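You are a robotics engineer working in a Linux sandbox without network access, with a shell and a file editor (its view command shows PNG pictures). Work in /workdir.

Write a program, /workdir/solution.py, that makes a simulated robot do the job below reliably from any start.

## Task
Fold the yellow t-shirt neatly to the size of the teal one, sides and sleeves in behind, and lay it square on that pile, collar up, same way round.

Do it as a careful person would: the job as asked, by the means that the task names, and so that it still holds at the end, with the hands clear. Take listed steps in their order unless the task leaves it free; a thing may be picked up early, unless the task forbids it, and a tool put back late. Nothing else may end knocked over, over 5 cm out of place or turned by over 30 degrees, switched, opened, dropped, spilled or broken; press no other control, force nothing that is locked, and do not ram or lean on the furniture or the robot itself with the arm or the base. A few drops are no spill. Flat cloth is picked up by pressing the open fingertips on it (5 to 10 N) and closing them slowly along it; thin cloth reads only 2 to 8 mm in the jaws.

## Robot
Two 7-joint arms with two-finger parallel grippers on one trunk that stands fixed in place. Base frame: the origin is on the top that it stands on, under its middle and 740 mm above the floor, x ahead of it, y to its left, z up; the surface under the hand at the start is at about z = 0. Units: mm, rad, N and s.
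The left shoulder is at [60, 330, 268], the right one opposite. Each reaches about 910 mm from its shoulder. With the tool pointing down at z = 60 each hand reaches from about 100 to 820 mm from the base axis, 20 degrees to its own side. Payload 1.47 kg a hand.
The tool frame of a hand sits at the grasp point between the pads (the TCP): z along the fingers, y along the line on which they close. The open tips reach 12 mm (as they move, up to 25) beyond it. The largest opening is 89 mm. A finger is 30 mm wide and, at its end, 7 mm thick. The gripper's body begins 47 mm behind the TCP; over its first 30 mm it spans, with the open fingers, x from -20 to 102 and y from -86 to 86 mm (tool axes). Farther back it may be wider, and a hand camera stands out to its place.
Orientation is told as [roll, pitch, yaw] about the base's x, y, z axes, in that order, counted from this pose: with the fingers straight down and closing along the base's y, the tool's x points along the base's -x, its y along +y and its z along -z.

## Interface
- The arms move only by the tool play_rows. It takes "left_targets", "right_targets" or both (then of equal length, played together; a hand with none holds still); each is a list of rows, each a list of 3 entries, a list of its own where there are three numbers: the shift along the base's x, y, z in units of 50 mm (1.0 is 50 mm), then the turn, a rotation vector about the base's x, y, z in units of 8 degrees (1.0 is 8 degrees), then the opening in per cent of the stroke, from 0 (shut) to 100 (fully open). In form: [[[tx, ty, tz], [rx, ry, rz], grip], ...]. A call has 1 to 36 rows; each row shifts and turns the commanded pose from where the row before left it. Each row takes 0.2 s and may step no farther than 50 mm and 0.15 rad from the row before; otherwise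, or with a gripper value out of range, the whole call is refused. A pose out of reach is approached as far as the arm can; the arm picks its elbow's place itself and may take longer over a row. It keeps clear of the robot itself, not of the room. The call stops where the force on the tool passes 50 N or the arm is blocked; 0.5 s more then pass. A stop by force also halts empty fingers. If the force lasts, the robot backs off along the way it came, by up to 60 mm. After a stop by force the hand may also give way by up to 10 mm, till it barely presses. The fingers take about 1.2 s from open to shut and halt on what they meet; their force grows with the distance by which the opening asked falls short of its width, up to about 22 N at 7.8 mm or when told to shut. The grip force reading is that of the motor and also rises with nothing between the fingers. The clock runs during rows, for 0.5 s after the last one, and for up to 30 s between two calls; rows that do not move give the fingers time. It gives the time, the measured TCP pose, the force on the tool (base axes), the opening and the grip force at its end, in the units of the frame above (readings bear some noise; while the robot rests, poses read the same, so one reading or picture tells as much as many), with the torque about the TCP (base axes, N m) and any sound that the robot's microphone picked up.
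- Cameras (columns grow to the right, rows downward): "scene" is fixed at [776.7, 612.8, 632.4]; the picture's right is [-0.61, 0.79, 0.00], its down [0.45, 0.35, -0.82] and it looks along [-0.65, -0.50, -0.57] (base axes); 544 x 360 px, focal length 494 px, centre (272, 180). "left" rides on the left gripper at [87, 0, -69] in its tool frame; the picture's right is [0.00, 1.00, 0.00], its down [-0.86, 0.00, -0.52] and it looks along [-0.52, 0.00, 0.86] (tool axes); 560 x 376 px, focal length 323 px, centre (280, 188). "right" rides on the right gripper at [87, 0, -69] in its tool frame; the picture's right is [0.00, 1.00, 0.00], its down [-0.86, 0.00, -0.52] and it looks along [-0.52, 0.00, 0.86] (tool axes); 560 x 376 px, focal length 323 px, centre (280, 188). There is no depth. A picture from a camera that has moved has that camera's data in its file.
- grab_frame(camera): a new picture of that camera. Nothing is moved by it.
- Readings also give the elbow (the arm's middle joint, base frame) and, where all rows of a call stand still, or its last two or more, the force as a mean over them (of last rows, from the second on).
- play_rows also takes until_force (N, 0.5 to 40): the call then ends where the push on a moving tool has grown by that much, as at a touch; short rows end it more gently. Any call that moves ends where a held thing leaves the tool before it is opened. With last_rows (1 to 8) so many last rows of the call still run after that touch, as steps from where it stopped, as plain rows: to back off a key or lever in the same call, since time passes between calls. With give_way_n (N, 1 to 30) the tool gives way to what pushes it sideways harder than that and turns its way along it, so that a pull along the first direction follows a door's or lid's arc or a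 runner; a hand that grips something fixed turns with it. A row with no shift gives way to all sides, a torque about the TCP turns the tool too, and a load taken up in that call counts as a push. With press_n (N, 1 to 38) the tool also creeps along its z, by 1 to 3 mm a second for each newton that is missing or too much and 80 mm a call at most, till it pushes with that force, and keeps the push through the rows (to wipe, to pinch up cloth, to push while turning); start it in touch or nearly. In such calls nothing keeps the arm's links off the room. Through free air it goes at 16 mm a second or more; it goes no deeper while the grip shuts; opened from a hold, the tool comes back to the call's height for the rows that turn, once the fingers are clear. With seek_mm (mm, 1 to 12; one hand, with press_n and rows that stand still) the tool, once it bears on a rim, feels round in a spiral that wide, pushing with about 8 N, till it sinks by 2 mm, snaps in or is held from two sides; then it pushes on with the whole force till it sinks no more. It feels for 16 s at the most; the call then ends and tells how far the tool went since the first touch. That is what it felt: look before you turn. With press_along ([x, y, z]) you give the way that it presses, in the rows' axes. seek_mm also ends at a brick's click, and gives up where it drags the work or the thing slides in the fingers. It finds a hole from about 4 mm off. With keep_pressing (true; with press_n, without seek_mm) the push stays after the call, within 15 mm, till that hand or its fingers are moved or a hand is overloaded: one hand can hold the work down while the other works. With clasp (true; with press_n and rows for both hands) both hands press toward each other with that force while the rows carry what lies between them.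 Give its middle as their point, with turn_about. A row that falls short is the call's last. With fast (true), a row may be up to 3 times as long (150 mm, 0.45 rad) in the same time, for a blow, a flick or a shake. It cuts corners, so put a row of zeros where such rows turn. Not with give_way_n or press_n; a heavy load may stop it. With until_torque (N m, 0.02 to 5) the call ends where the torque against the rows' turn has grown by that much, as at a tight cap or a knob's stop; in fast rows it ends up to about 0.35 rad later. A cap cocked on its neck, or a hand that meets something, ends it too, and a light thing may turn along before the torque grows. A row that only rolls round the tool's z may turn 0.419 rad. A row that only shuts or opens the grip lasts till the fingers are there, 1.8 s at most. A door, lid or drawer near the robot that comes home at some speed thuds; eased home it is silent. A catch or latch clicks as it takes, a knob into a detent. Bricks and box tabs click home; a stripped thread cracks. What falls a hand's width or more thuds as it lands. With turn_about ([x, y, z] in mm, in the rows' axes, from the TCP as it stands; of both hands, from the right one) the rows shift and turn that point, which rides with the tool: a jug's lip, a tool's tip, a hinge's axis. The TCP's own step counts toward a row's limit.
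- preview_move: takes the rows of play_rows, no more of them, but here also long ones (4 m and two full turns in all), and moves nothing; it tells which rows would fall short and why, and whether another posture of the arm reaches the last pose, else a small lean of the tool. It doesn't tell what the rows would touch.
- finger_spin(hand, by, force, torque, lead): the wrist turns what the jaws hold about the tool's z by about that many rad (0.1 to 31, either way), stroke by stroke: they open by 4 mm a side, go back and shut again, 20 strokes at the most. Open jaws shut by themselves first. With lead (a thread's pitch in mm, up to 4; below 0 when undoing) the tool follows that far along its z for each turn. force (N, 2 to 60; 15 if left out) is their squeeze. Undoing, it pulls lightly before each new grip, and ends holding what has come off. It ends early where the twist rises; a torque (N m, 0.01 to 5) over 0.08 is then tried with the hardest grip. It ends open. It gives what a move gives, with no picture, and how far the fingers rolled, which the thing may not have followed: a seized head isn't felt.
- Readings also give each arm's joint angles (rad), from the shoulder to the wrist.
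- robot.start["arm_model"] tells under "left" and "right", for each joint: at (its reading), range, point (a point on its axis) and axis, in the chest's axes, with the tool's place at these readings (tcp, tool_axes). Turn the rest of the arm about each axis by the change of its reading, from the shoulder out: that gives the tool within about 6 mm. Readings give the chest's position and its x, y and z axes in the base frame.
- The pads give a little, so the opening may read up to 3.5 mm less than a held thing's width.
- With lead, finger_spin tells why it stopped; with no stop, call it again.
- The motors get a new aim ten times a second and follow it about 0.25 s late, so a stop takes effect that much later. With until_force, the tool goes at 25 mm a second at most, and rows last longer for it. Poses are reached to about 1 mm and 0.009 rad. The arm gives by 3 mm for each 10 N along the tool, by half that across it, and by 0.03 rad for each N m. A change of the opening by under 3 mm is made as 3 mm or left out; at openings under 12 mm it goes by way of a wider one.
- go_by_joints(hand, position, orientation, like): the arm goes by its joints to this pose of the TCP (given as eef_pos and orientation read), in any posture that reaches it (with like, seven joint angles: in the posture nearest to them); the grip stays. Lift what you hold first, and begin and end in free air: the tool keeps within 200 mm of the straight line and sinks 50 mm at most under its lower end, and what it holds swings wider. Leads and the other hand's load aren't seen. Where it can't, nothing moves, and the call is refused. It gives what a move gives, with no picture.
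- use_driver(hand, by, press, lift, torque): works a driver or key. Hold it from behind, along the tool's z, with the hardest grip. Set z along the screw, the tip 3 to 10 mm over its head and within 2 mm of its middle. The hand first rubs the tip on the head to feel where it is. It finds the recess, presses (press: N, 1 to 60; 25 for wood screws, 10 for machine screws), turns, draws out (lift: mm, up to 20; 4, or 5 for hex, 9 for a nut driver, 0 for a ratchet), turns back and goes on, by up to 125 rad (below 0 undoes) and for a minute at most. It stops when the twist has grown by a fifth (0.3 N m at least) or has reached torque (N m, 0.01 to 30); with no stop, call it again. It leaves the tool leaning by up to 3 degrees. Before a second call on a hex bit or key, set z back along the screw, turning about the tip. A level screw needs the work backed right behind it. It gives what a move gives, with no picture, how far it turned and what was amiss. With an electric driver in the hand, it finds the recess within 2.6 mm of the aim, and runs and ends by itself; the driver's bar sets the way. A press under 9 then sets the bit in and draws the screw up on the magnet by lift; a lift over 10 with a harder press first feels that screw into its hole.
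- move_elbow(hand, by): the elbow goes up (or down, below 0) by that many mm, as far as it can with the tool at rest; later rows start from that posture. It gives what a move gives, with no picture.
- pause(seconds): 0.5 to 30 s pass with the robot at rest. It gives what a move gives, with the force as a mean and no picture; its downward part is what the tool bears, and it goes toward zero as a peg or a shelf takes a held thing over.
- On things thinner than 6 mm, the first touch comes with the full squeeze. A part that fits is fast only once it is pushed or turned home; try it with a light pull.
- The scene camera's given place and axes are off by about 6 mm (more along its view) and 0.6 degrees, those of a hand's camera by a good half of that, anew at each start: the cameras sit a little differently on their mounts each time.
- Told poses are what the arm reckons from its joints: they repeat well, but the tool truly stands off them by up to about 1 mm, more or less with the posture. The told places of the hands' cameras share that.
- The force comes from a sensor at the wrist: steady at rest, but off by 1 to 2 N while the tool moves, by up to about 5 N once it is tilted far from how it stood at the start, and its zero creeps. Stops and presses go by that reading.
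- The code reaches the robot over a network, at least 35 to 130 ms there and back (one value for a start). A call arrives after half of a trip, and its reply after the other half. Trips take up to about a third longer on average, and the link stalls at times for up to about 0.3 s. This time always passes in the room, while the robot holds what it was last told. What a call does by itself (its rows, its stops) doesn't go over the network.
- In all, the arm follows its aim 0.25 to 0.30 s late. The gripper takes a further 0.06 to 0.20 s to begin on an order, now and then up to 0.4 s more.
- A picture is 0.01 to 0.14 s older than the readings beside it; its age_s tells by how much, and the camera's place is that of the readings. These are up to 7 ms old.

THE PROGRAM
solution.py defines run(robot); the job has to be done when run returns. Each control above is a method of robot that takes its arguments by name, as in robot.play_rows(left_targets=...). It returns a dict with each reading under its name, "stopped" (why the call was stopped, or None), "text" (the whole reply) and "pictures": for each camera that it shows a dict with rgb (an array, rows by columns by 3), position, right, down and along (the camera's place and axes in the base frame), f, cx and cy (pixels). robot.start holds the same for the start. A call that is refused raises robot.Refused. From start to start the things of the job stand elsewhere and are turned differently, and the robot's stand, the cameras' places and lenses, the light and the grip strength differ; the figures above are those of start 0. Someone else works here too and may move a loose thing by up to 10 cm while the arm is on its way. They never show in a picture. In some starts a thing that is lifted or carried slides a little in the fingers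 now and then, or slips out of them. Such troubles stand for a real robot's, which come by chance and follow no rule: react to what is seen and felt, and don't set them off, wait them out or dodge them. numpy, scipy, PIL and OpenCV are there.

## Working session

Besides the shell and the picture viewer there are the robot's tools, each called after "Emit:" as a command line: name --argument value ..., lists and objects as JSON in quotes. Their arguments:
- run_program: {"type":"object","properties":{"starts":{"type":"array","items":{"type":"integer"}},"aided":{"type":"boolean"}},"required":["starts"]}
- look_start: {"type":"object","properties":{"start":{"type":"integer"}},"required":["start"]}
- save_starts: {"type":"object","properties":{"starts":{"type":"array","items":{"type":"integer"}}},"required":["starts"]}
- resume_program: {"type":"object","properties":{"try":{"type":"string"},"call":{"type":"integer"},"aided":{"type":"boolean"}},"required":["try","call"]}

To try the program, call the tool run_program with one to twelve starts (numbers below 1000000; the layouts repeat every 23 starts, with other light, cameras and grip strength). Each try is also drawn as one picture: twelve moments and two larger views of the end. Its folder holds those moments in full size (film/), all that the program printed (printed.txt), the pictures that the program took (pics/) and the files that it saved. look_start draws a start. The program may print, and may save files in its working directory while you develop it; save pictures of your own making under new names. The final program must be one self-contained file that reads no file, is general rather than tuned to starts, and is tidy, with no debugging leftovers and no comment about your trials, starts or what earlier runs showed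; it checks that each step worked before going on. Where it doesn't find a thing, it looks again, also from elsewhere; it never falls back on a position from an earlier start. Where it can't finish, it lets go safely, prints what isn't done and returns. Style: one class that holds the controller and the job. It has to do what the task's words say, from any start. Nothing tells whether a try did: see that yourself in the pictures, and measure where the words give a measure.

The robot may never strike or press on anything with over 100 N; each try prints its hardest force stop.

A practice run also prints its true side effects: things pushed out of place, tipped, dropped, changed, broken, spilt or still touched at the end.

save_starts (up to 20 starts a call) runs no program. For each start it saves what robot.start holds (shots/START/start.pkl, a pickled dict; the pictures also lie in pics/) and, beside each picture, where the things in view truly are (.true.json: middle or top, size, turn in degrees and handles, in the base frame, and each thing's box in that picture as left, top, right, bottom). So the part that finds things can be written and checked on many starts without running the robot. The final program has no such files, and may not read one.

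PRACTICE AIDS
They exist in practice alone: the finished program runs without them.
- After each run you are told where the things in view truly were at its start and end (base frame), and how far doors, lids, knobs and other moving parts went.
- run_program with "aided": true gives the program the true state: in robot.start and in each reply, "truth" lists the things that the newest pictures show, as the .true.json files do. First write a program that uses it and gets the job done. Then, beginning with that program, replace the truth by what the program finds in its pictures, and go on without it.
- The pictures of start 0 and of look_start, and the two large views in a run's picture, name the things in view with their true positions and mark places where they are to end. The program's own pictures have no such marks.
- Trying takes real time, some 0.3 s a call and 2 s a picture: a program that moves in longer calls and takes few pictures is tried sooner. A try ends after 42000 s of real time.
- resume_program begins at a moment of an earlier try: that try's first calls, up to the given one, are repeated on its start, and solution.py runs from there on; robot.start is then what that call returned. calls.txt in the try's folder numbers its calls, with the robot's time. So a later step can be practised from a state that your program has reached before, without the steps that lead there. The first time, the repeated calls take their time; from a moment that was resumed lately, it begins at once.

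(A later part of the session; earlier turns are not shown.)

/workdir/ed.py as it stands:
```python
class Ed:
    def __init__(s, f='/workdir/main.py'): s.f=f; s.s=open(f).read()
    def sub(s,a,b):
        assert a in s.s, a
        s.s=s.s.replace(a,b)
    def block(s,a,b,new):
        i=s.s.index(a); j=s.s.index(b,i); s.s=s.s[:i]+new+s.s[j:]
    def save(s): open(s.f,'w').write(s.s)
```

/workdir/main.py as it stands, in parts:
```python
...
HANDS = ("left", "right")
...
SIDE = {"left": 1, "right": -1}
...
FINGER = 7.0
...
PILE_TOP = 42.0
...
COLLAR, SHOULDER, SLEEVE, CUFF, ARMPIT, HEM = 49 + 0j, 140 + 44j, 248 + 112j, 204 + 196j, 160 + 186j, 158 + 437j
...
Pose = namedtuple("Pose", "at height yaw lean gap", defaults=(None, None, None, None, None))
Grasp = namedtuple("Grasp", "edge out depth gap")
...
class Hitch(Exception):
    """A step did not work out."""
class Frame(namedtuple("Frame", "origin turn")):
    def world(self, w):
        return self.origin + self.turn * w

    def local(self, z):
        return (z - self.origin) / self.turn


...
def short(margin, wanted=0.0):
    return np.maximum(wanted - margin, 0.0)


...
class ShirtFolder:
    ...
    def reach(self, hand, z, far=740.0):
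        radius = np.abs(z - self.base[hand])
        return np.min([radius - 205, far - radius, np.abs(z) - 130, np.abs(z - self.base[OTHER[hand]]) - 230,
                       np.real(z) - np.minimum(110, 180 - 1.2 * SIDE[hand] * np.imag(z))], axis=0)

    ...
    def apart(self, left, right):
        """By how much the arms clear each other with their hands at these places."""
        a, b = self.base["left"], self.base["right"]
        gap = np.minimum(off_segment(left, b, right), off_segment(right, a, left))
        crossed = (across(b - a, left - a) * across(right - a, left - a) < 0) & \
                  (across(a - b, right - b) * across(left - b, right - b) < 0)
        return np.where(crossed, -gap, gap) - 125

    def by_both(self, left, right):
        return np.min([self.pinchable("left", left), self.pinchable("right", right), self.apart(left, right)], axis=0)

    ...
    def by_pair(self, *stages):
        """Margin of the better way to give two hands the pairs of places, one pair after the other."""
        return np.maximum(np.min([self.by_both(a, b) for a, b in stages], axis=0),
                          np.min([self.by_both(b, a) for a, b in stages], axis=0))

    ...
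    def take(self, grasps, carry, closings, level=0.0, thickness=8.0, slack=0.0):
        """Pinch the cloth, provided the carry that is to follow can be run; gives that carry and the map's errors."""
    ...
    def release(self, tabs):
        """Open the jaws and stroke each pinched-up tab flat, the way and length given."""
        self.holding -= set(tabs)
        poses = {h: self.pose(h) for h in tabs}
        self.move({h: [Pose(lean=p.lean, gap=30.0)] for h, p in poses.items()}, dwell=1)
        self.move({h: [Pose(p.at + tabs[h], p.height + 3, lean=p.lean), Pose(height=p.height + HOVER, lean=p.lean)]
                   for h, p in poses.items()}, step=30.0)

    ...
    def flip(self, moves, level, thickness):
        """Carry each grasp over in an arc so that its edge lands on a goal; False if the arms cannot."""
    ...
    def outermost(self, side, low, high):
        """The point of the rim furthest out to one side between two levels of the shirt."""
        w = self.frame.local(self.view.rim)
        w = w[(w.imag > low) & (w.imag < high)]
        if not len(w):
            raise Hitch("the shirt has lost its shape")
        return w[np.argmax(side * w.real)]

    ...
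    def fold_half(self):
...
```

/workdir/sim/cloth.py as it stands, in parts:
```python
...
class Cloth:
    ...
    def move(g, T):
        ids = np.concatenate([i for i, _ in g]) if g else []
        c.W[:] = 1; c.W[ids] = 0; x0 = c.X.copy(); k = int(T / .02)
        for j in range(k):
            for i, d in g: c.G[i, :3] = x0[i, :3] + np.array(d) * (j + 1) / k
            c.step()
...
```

View /tmp/s0.png

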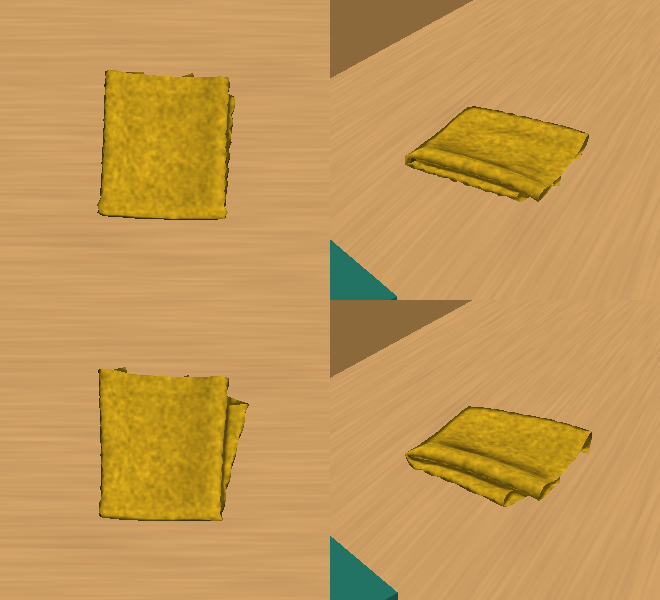

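View /tmp/s.png

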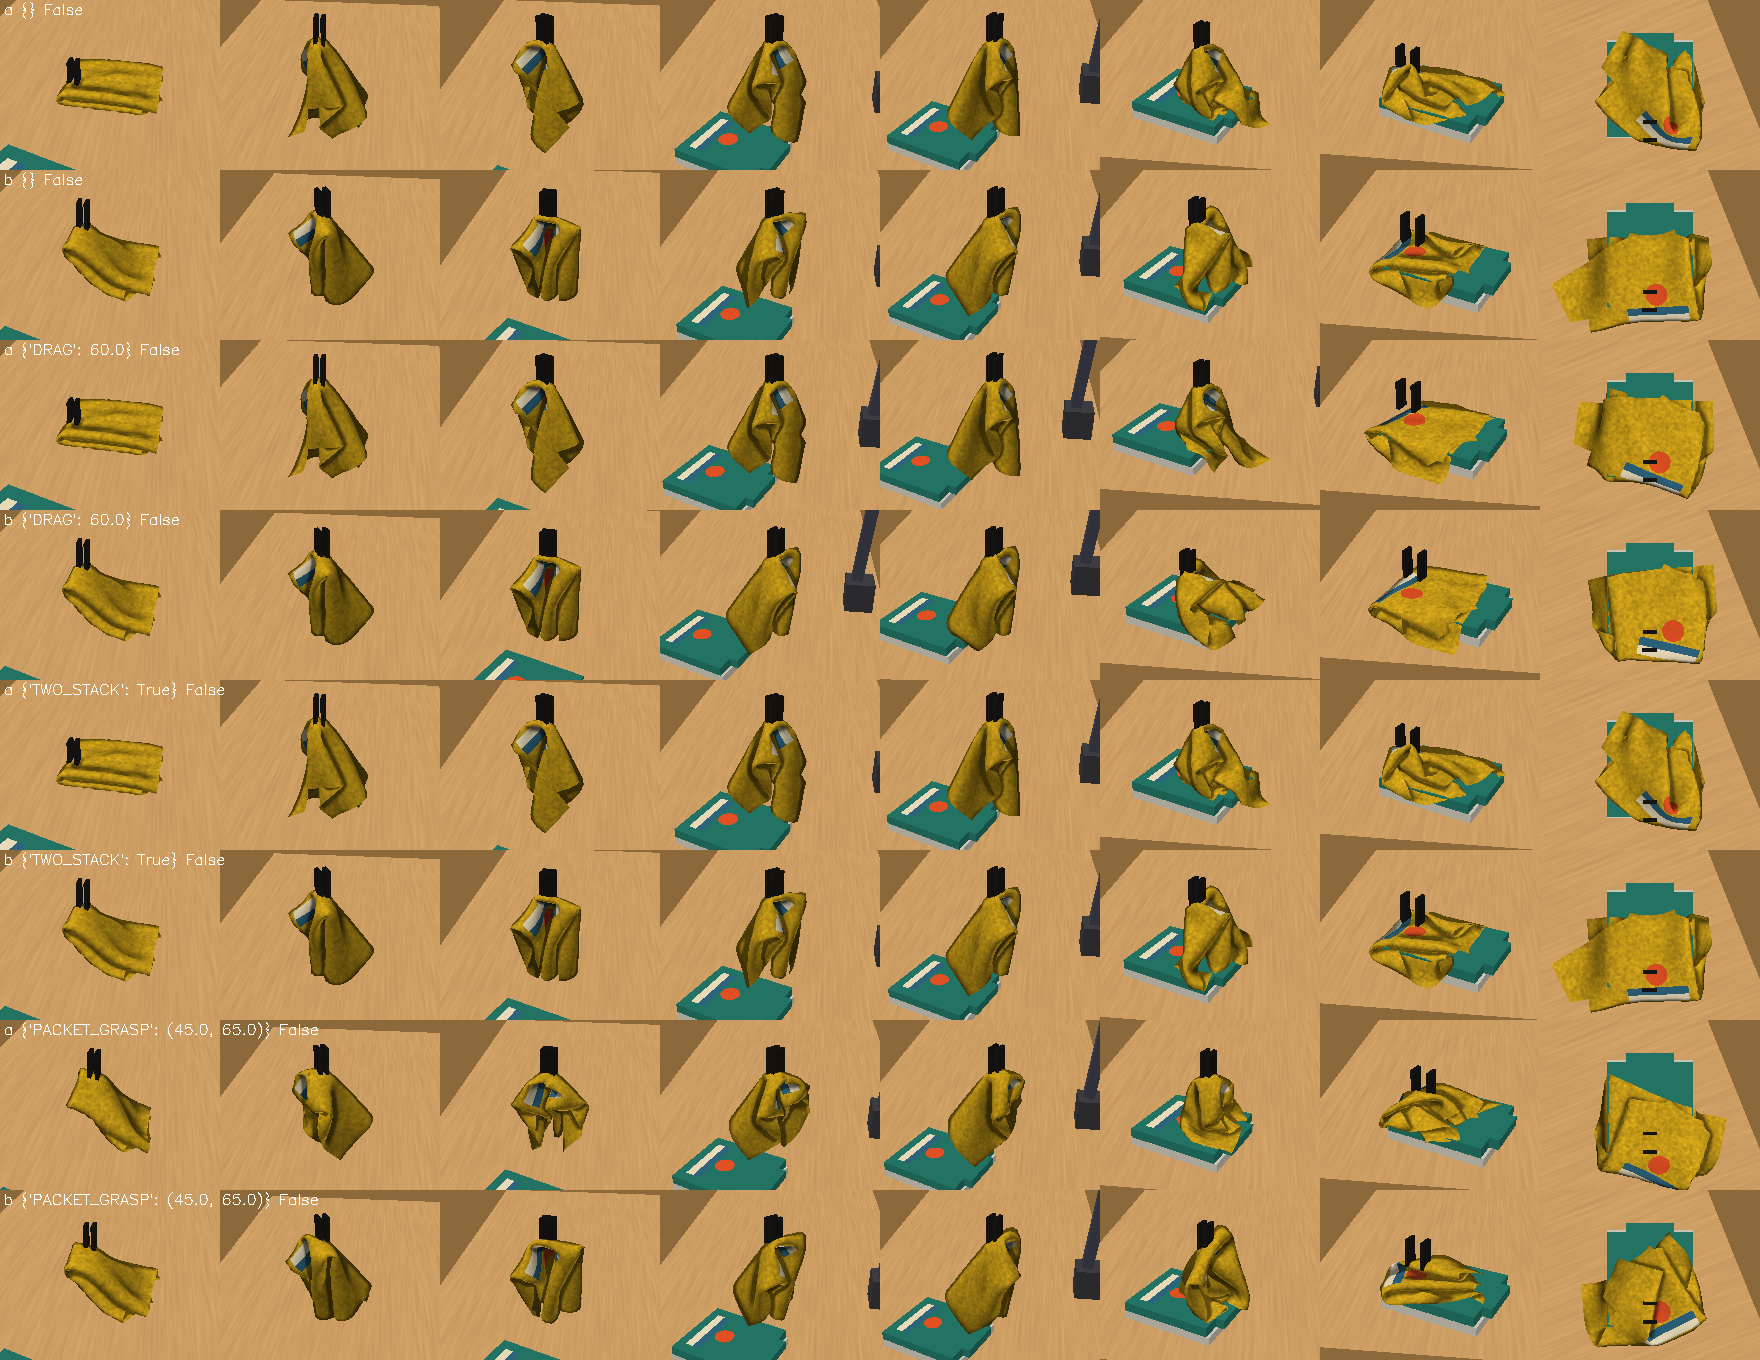

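```bash
cd /workdir && python3 - <<'E'
from ed import Ed
e=Ed()
e.block("    def stack(","    # ------------------------------------------------------------------ the job",'''    def carry(self, goal, level, end, hands, over, source=0.0):
        """Lift the packet by its collar end (-1) or its fold (1) and lay it with its middle on a frame's origin.

        With `over` it lands on its other face.  False if the arms cannot.
        """
        w = self.frame.local(self.view.rim)
        sides = [self.outermost(side, 70, 190).real for side in (1, -1)]
        middle, half = np.mean(sides), (sides[0] - sides[1]) / 2
        ends = {-1: w.imag.min(), 1: w[np.abs(w.real - middle) < 40].imag.max()}
        length, out, way = ends[1] - ends[-1], end * 1j * self.frame.turn, end * 1j * goal.turn
        depth, gap = self.PACKET_GRASP
        spread = np.array([1, -1]) * (half - 24)
        choices = [{h: 0.0} for h in sorted(HANDS, key=lambda h: -self.reach(h, goal.origin, 850))] if hands == 1 else \\
            [dict(zip(HANDS, k * spread)) for k in (1, -1)]
        for offsets, long_way in itertools.product(choices, (0, 1)):
            grasps, paths, closings = {}, {}, {}
            swing = np.angle((-way if over else way) / out)
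            swing -= long_way * np.sign(swing) * 2 * np.pi
            edges = {h: end * (end * w[np.abs(w.real - middle - u) < 12].imag).max() for h, u in offsets.items()}
            inset = min(end * v for v in edges.values()) - depth
            jaw = self.frame.world(middle + 1j * end * (inset + FINGER))
            hang = inset + FINGER - end * ends[-end]
            finish = goal.origin + way * (hang - length / 2 + self.OVERSHOOT)
            start, top = finish - way * (hang + self.DRAG), hang + 25 + max(level, source, PILE_TOP)
            for hand, u in offsets.items():
                grasps[hand] = Grasp(self.frame.world(middle + u + 1j * edges[hand]), out, end * edges[hand] - inset, gap + end * edges[hand] - inset - depth)
                pivot = self.base[hand] if hands == 1 else -300.0
                a, b = jaw - out * self.PEEL - pivot, start - pivot
                path = [Pose(jaw - out * 15, source + 60.0), Pose(a + pivot, source + hang - 10)]
                path += [Pose(pivot + np.interp(s, (0, 1), np.abs([a, b])) * np.exp(1j * np.interp(s, (0, 1), np.angle([a, b]))), top) for s in (0.25, 0.5, 0.75, 1)]
                path += [Pose(start + way * 8, level + hang - 5), Pose(finish - way * (30 + self.DRAG), level + self.DROP + 50), Pose(finish - way * 8, level + self.DROP + 12), Pose(finish, level + self.DROP)]
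                turns = np.exp(1j * swing * np.array([0, 0, 0.25, 0.5, 0.75, 1, 1, 1, 1, 1]))
                paths[hand] = [p._replace(at=p.at + u * self.frame.turn * t) for p, t in zip(path, turns)]
                closings[hand] = list(out * turns)
            if hands == 2 and min(self.apart(a.at, b.at) for a, b in zip(paths["left"], paths["right"])) < -25:
                continue
            paths = self.take(grasps, paths, closings, source, thickness=22)[0]
            if paths:
                self.move({h: path[:6] for h, path in paths.items()}, step=35.0, dwell=3)
                self.move({h: path[6:] for h, path in paths.items()}, step=25.0)
                self.release({h: 0 for h in paths})
                self.spot, self.frame = goal.origin, Frame(goal.world(-0.5j * length), goal.turn)
                return True
        return False

    def stack(self):
        if not any(self.carry(self.pile, PILE_TOP, self.END, hands, True) for hands in self.STACK):
            raise Hitch("the pile cannot be reached")

''')
e.sub("    TWO_STACK = False\n","    STACK = (2, 1)\n    END = -1\n    PEEL = 110.0\n    OVERSHOOT = 0.0\n")
e.save()
E
export OMP_NUM_THREADS=1 OPENBLAS_NUM_THREADS=1; python3 t_stack.py make "[('a',20,(430,-130,180,-1),17,{}),('b',20,(430,-130,180,-1),23,{})]"; cp /tmp/s.png /tmp/s0.png; python3 t_stack.py try "[(n,k) for k in (dict(STACK=(2,)),dict(STACK=(1,)),dict(STACK=(1,),PACKET_GRASP=(45.,65.)),dict(STACK=(2,),END=1)) for n in 'ab']"
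```

```text
Trying again: the cloth slipped from the left hand.
Trying again: the force on the right tool passed 50 N.
hitch the pile cannot be reached
b {'STACK': (2,)} False {'edges': [-247.0, -176.0, 286.0, 322.0], 'neck': [-187, 498], 'top': 36, 'red': 0, 'fill': 0.01} ['177 torn out', '258 the force on the right tool passed 50 N']
hitch the pile cannot be reached
a {'STACK': (2,)} False {'edges': [-362.0, -299.0, 251.0, 292.0], 'neck': [-289, 493], 'top': 44, 'red': 0, 'fill': 0.0} []
b {'STACK': (1,)} False {'edges': [-28.0, 48.0, -34.0, 14.0], 'neck': [-1, 18], 'top': 85, 'red': 0, 'fill': 0.6} ['177 torn out', '258 the force on the right tool passed 50 N']
a {'STACK': (1,)} False {'edges': [-104.0, -6.0, 42.0, 162.0], 'neck': [2, 43], 'top': 86, 'red': 1741, 'fill': 0.39} []
b {'STACK': (1,), 'PACKET_GRASP': (45.0, 65.0)} False {'edges': [-1.0, 43.0, -48.0, 63.0], 'neck': [111, 59], 'top': 91, 'red': 0, 'fill': 0.69} ['177 torn out', '258 the force on the right tool passed 50 N']
hitch the pile cannot be reached
a {'STACK': (2,), 'END': 1} False {'edges': [-362.0, -299.0, 251.0, 292.0], 'neck': [-289, 493], 'top': 44, 'red': 0, 'fill': 0.0} []
hitch the pile cannot be reached
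b {'STACK': (2,), 'END': 1} False {'edges': [-247.0, -176.0, 286.0, 322.0], 'neck': [-187, 498], 'top': 36, 'red': 0, 'fill': 0.01} ['177 torn out', '258 the force on the right tool passed 50 N']
a {'STACK': (1,), 'PACKET_GRASP': (45.0, 65.0)} False {'edges': [20.0, -7.0, 14.0, 0.0], 'neck': [0, 78], 'top': 97, 'red': 1756, 'fill': 0.8} []
```

View /tmp/s.png

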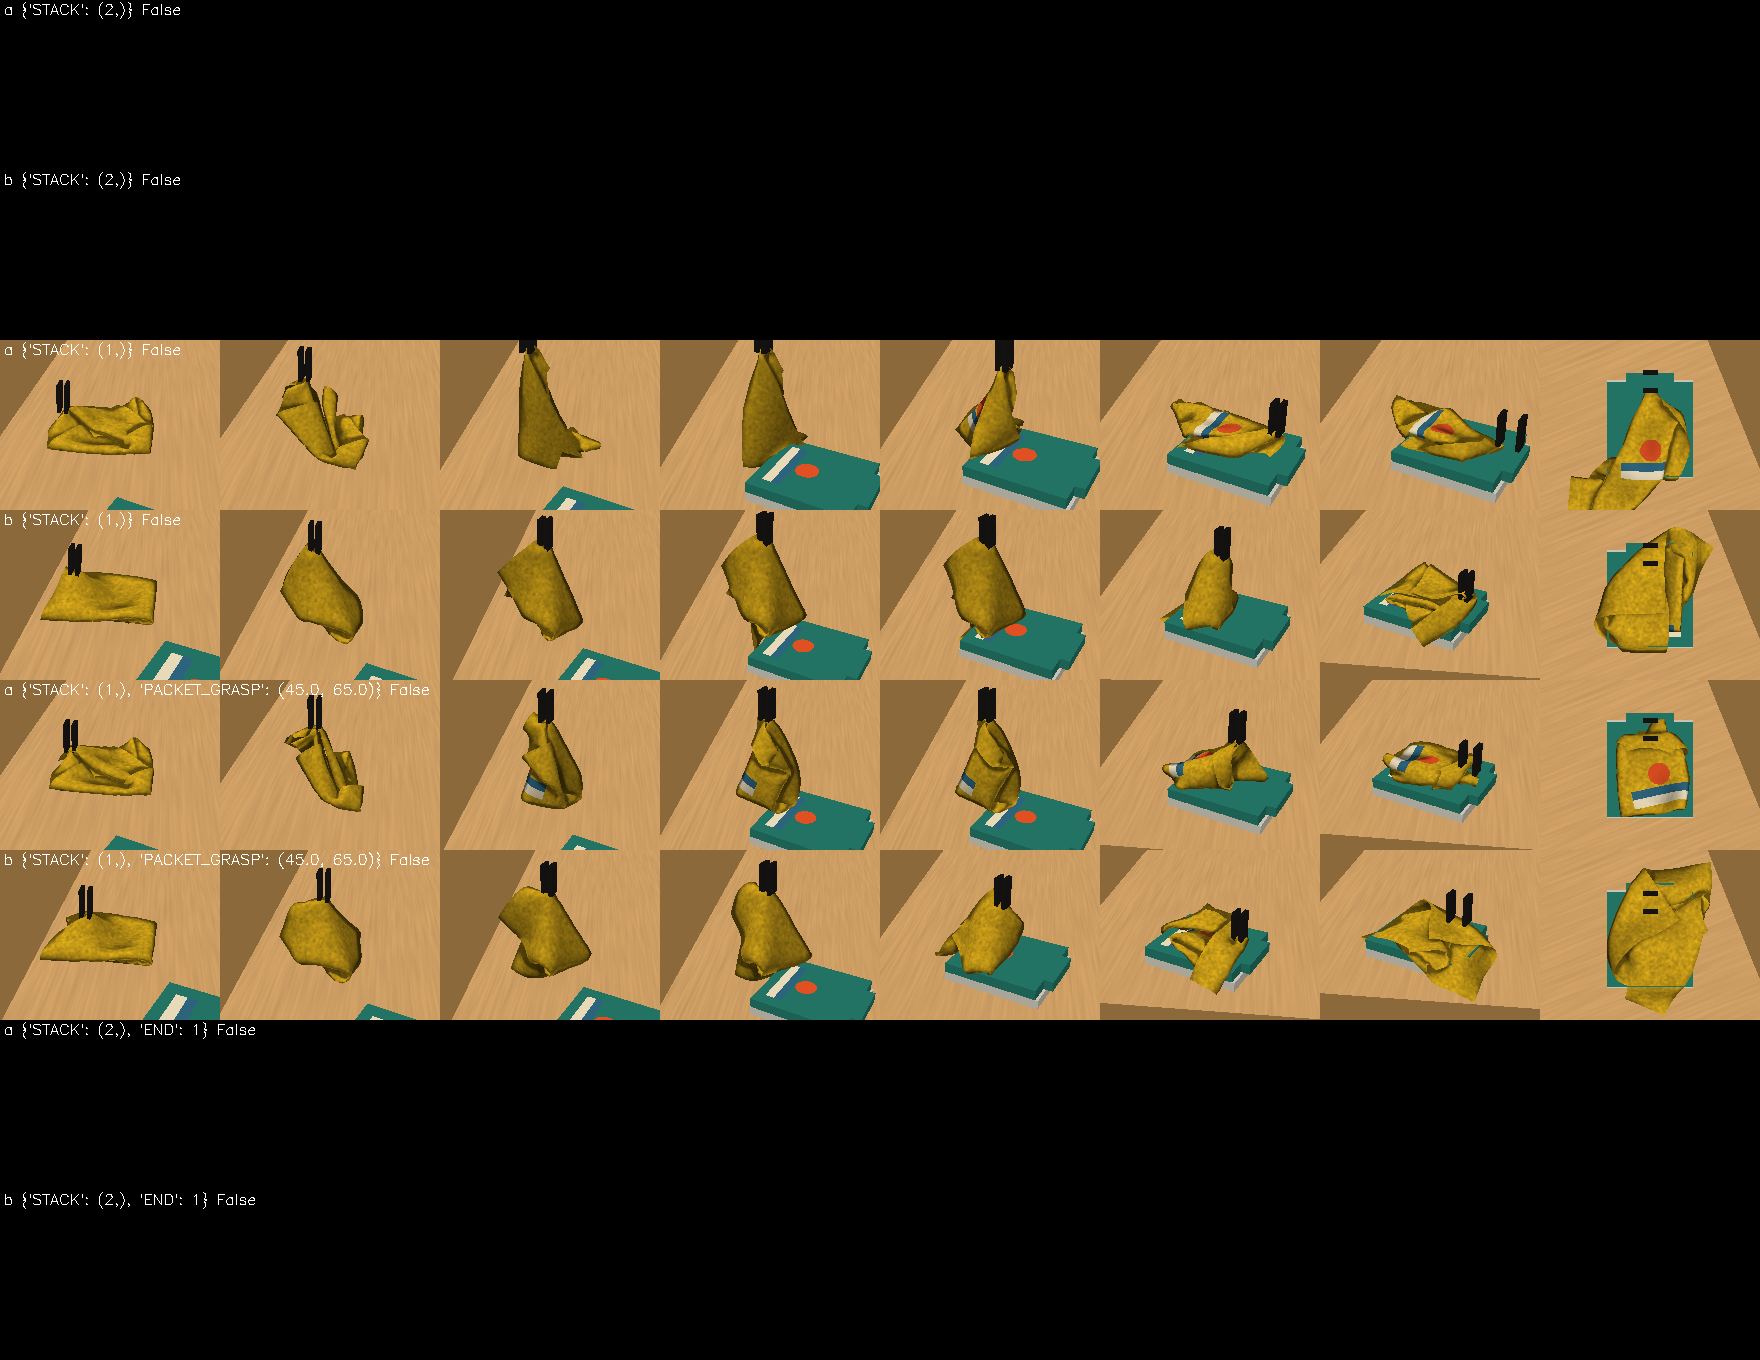

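```bash
cd /workdir && python3 - <<'E'
from ed import Ed
e=Ed()
e.block("    def fold_half(","    def carry(",'''    def fold_half(self):
        """Fold the upper half over the lower one, which turns the front upwards."""
        frame, moves, end = self.frame, [], self.HALF_END
        w = frame.local(self.view.rim)
        crease = self.size.imag + end * self.HALF_ALLOW
        for side in (1, -1):
            u = self.outermost(side, *((40, 70) if end < 0 else (HEM.imag - 45, HEM.imag - 25))).real - 20 * side
            v = end * (end * w[np.abs(w.real - u) < 8].imag).max()
            moves.append((Grasp(frame.world(u + 1j * v), end * 1j * frame.turn, *self.HEM_GRASP), frame.world(u + 1j * (2 * crease - v))))
        middle = (moves[0][0]._replace(edge=(moves[0][0].edge + moves[1][0].edge) / 2), (moves[0][1] + moves[1][1]) / 2)
        if not (self.TWO_HALF and self.flip(moves, 20.0, 10.0, self.HALF_ARC, self.HALF_WIPE) or self.flip([middle], 20.0, 10.0, self.HALF_ARC, self.HALF_WIPE)):
            raise Hitch("the end of the shirt cannot be reached")
        if end < 0:
            self.frame = Frame(frame.world(2j * crease), -frame.turn)
        self.spot = self.frame.world(115j)

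''')
e.sub("def flip(self, moves, level, thickness):","def flip(self, moves, level, thickness, arc, wipe):")
e.sub("self.ARC * abs(end","arc * abs(end").__class__
e.sub("+ 12) * self.WIPE","+ 12) * wipe")
e.sub("13.0, 6.0)","13.0, 6.0, self.ARC, self.WIPE)")
e.sub("11.0, 6.0)","11.0, 6.0, self.ARC, self.WIPE)")
e.sub("    TWO_HALF = True\n","    TWO_HALF = True\n    HALF_END = -1\n    HALF_ALLOW = 6.0\n    HALF_ARC = 0.3\n    HALF_WIPE = 1.0\n    LEAN = 0.0\n")
e.sub("self.END, hands, True)","self.END, hands, self.HALF_END > 0)")
e.sub("""                paths[hand] = [p._replace(at=p.at + u * self.frame.turn * t) for p, t in zip(path, turns)]
""","""                leans = -out * turns * self.LEAN * np.array([0.3, 1, 1, 1, 1, 1, 1, 0.9, 0.8, 0.8]) * np.where((np.arange(10) > 3) & over, -1, 1)
                paths[hand] = [p._replace(at=p.at + u * self.frame.turn * t, lean=lean if self.LEAN else None) for p, t, lean in zip(path, turns, leans)]
""")
e.sub("""        cost += short(self.by_pair(*[[shirt.world(u + 1j * v) for u in (72, -72)] for v in (HEM.imag, 50)]), 15)
""","""        line = shirt.turn * np.sign(shirt.turn.imag + 1e-6)
        for v in (30, 230, HEM.imag - 10):
            left, right = (shirt.world(1j * v) + SIDE[h] * 74 * line for h in HANDS)
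            cost += 2 * short(self.by_both(left, right), 12)
            cost += sum(200 * short(2.7 - np.abs(np.angle(SIDE[h] * line / (z - self.base[h])))) for h, z in zip(HANDS, (left, right)))
""")
e.save()
E
export OMP_NUM_THREADS=1 OPENBLAS_NUM_THREADS=1; python3 t_stack.py make "[('a',18,(430,-60,0,-1),17,{}),('b',18,(430,-60,0,-1),23,{}),('c',18,(430,-60,0,-1),20,dict(HALF_ARC=.17)),('d',18,(430,-60,0,-1),20,dict(TWO_HALF=False,HALF_ARC=.17))]"; cp /tmp/s.png /tmp/s0.png; python3 t_stack.py try "[(n,dict(STACK=(1,),**k)) for k in (dict(END=1),dict(END=-1,PACKET_GRASP=(45.,65.)),dict(END=1,LEAN=.9),dict(END=-1,LEAN=.9,PACKET_GRASP=(45.,65.))) for n in 'ab']"
```

```text
Trying again: blocked: right: stretched or joint at its end [0.59, -0.48, 0.03, 3.16, 0.03, 0.46, -1.59] short by 3 mm.
Not done: the yellow shirt does not lie folded on the pile.
Trying again: the held thing left the left tool.
Trying again: the force on the right tool passed 50 N.
Not done: the yellow shirt does not lie folded on the pile.
Trying again: the held thing left the left tool.
Not done: the yellow shirt does not lie folded on the pile.
a {'STACK': (1,), 'END': 1} False {'edges': [-40.0, 66.0, -20.0, -16.0], 'neck': [-9, -8], 'top': 79, 'red': 1757, 'fill': 0.65} []
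b {'STACK': (1,), 'END': 1} False {'edges': [-19.0, -4.0, -164.0, 44.0], 'neck': [-57, -5], 'top': 93, 'red': 0, 'fill': 0.53} ['356 torn out', '489 the force on the right tool passed 50 N']
hitch the shirt is not where it was
b {'STACK': (1,), 'END': -1, 'PACKET_GRASP': (45.0, 65.0)} False {'edges': [-193.0, -180.0, -215.0, 45.0], 'neck': [-118, 124], 'top': 40, 'red': 0, 'fill': 0.27} ['356 torn out', '489 the force on the right tool passed 50 N']
hitch the pile cannot be reached
a {'STACK': (1,), 'END': 1, 'LEAN': 0.9} False {'edges': [-335.0, -276.0, -35.0, -7.0], 'neck': [-326, 199], 'top': 31, 'red': 0, 'fill': 0.01} []
a {'STACK': (1,), 'END': -1, 'PACKET_GRASP': (45.0, 65.0)} False {'edges': [-13.0, 1.0, 1.0, -2.0], 'neck': [-3, 12], 'top': 82, 'red': 1772, 'fill': 0.8} []
hitch the pile cannot be reached
b {'STACK': (1,), 'END': 1, 'LEAN': 0.9} False {'edges': [-193.0, -180.0, -215.0, 35.0], 'neck': [-118, 124], 'top': 51, 'red': 0, 'fill': 0.28} ['356 torn out', '489 the force on the right tool passed 50 N']
hitch the pile cannot be reached
a {'STACK': (1,), 'END': -1, 'LEAN': 0.9, 'PACKET_GRASP': (45.0, 65.0)} False {'edges': [-335.0, -276.0, -35.0, -7.0], 'neck': [-326, 199], 'top': 31, 'red': 0, 'fill': 0.01} []
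hitch the pile cannot be reached
b {'STACK': (1,), 'END': -1, 'LEAN': 0.9, 'PACKET_GRASP': (45.0, 65.0)} False {'edges': [-193.0, -180.0, -215.0, 35.0], 'neck': [-118, 124], 'top': 51, 'red': 0, 'fill': 0.28} ['356 torn out', '489 the force on the right tool passed 50 N']
```

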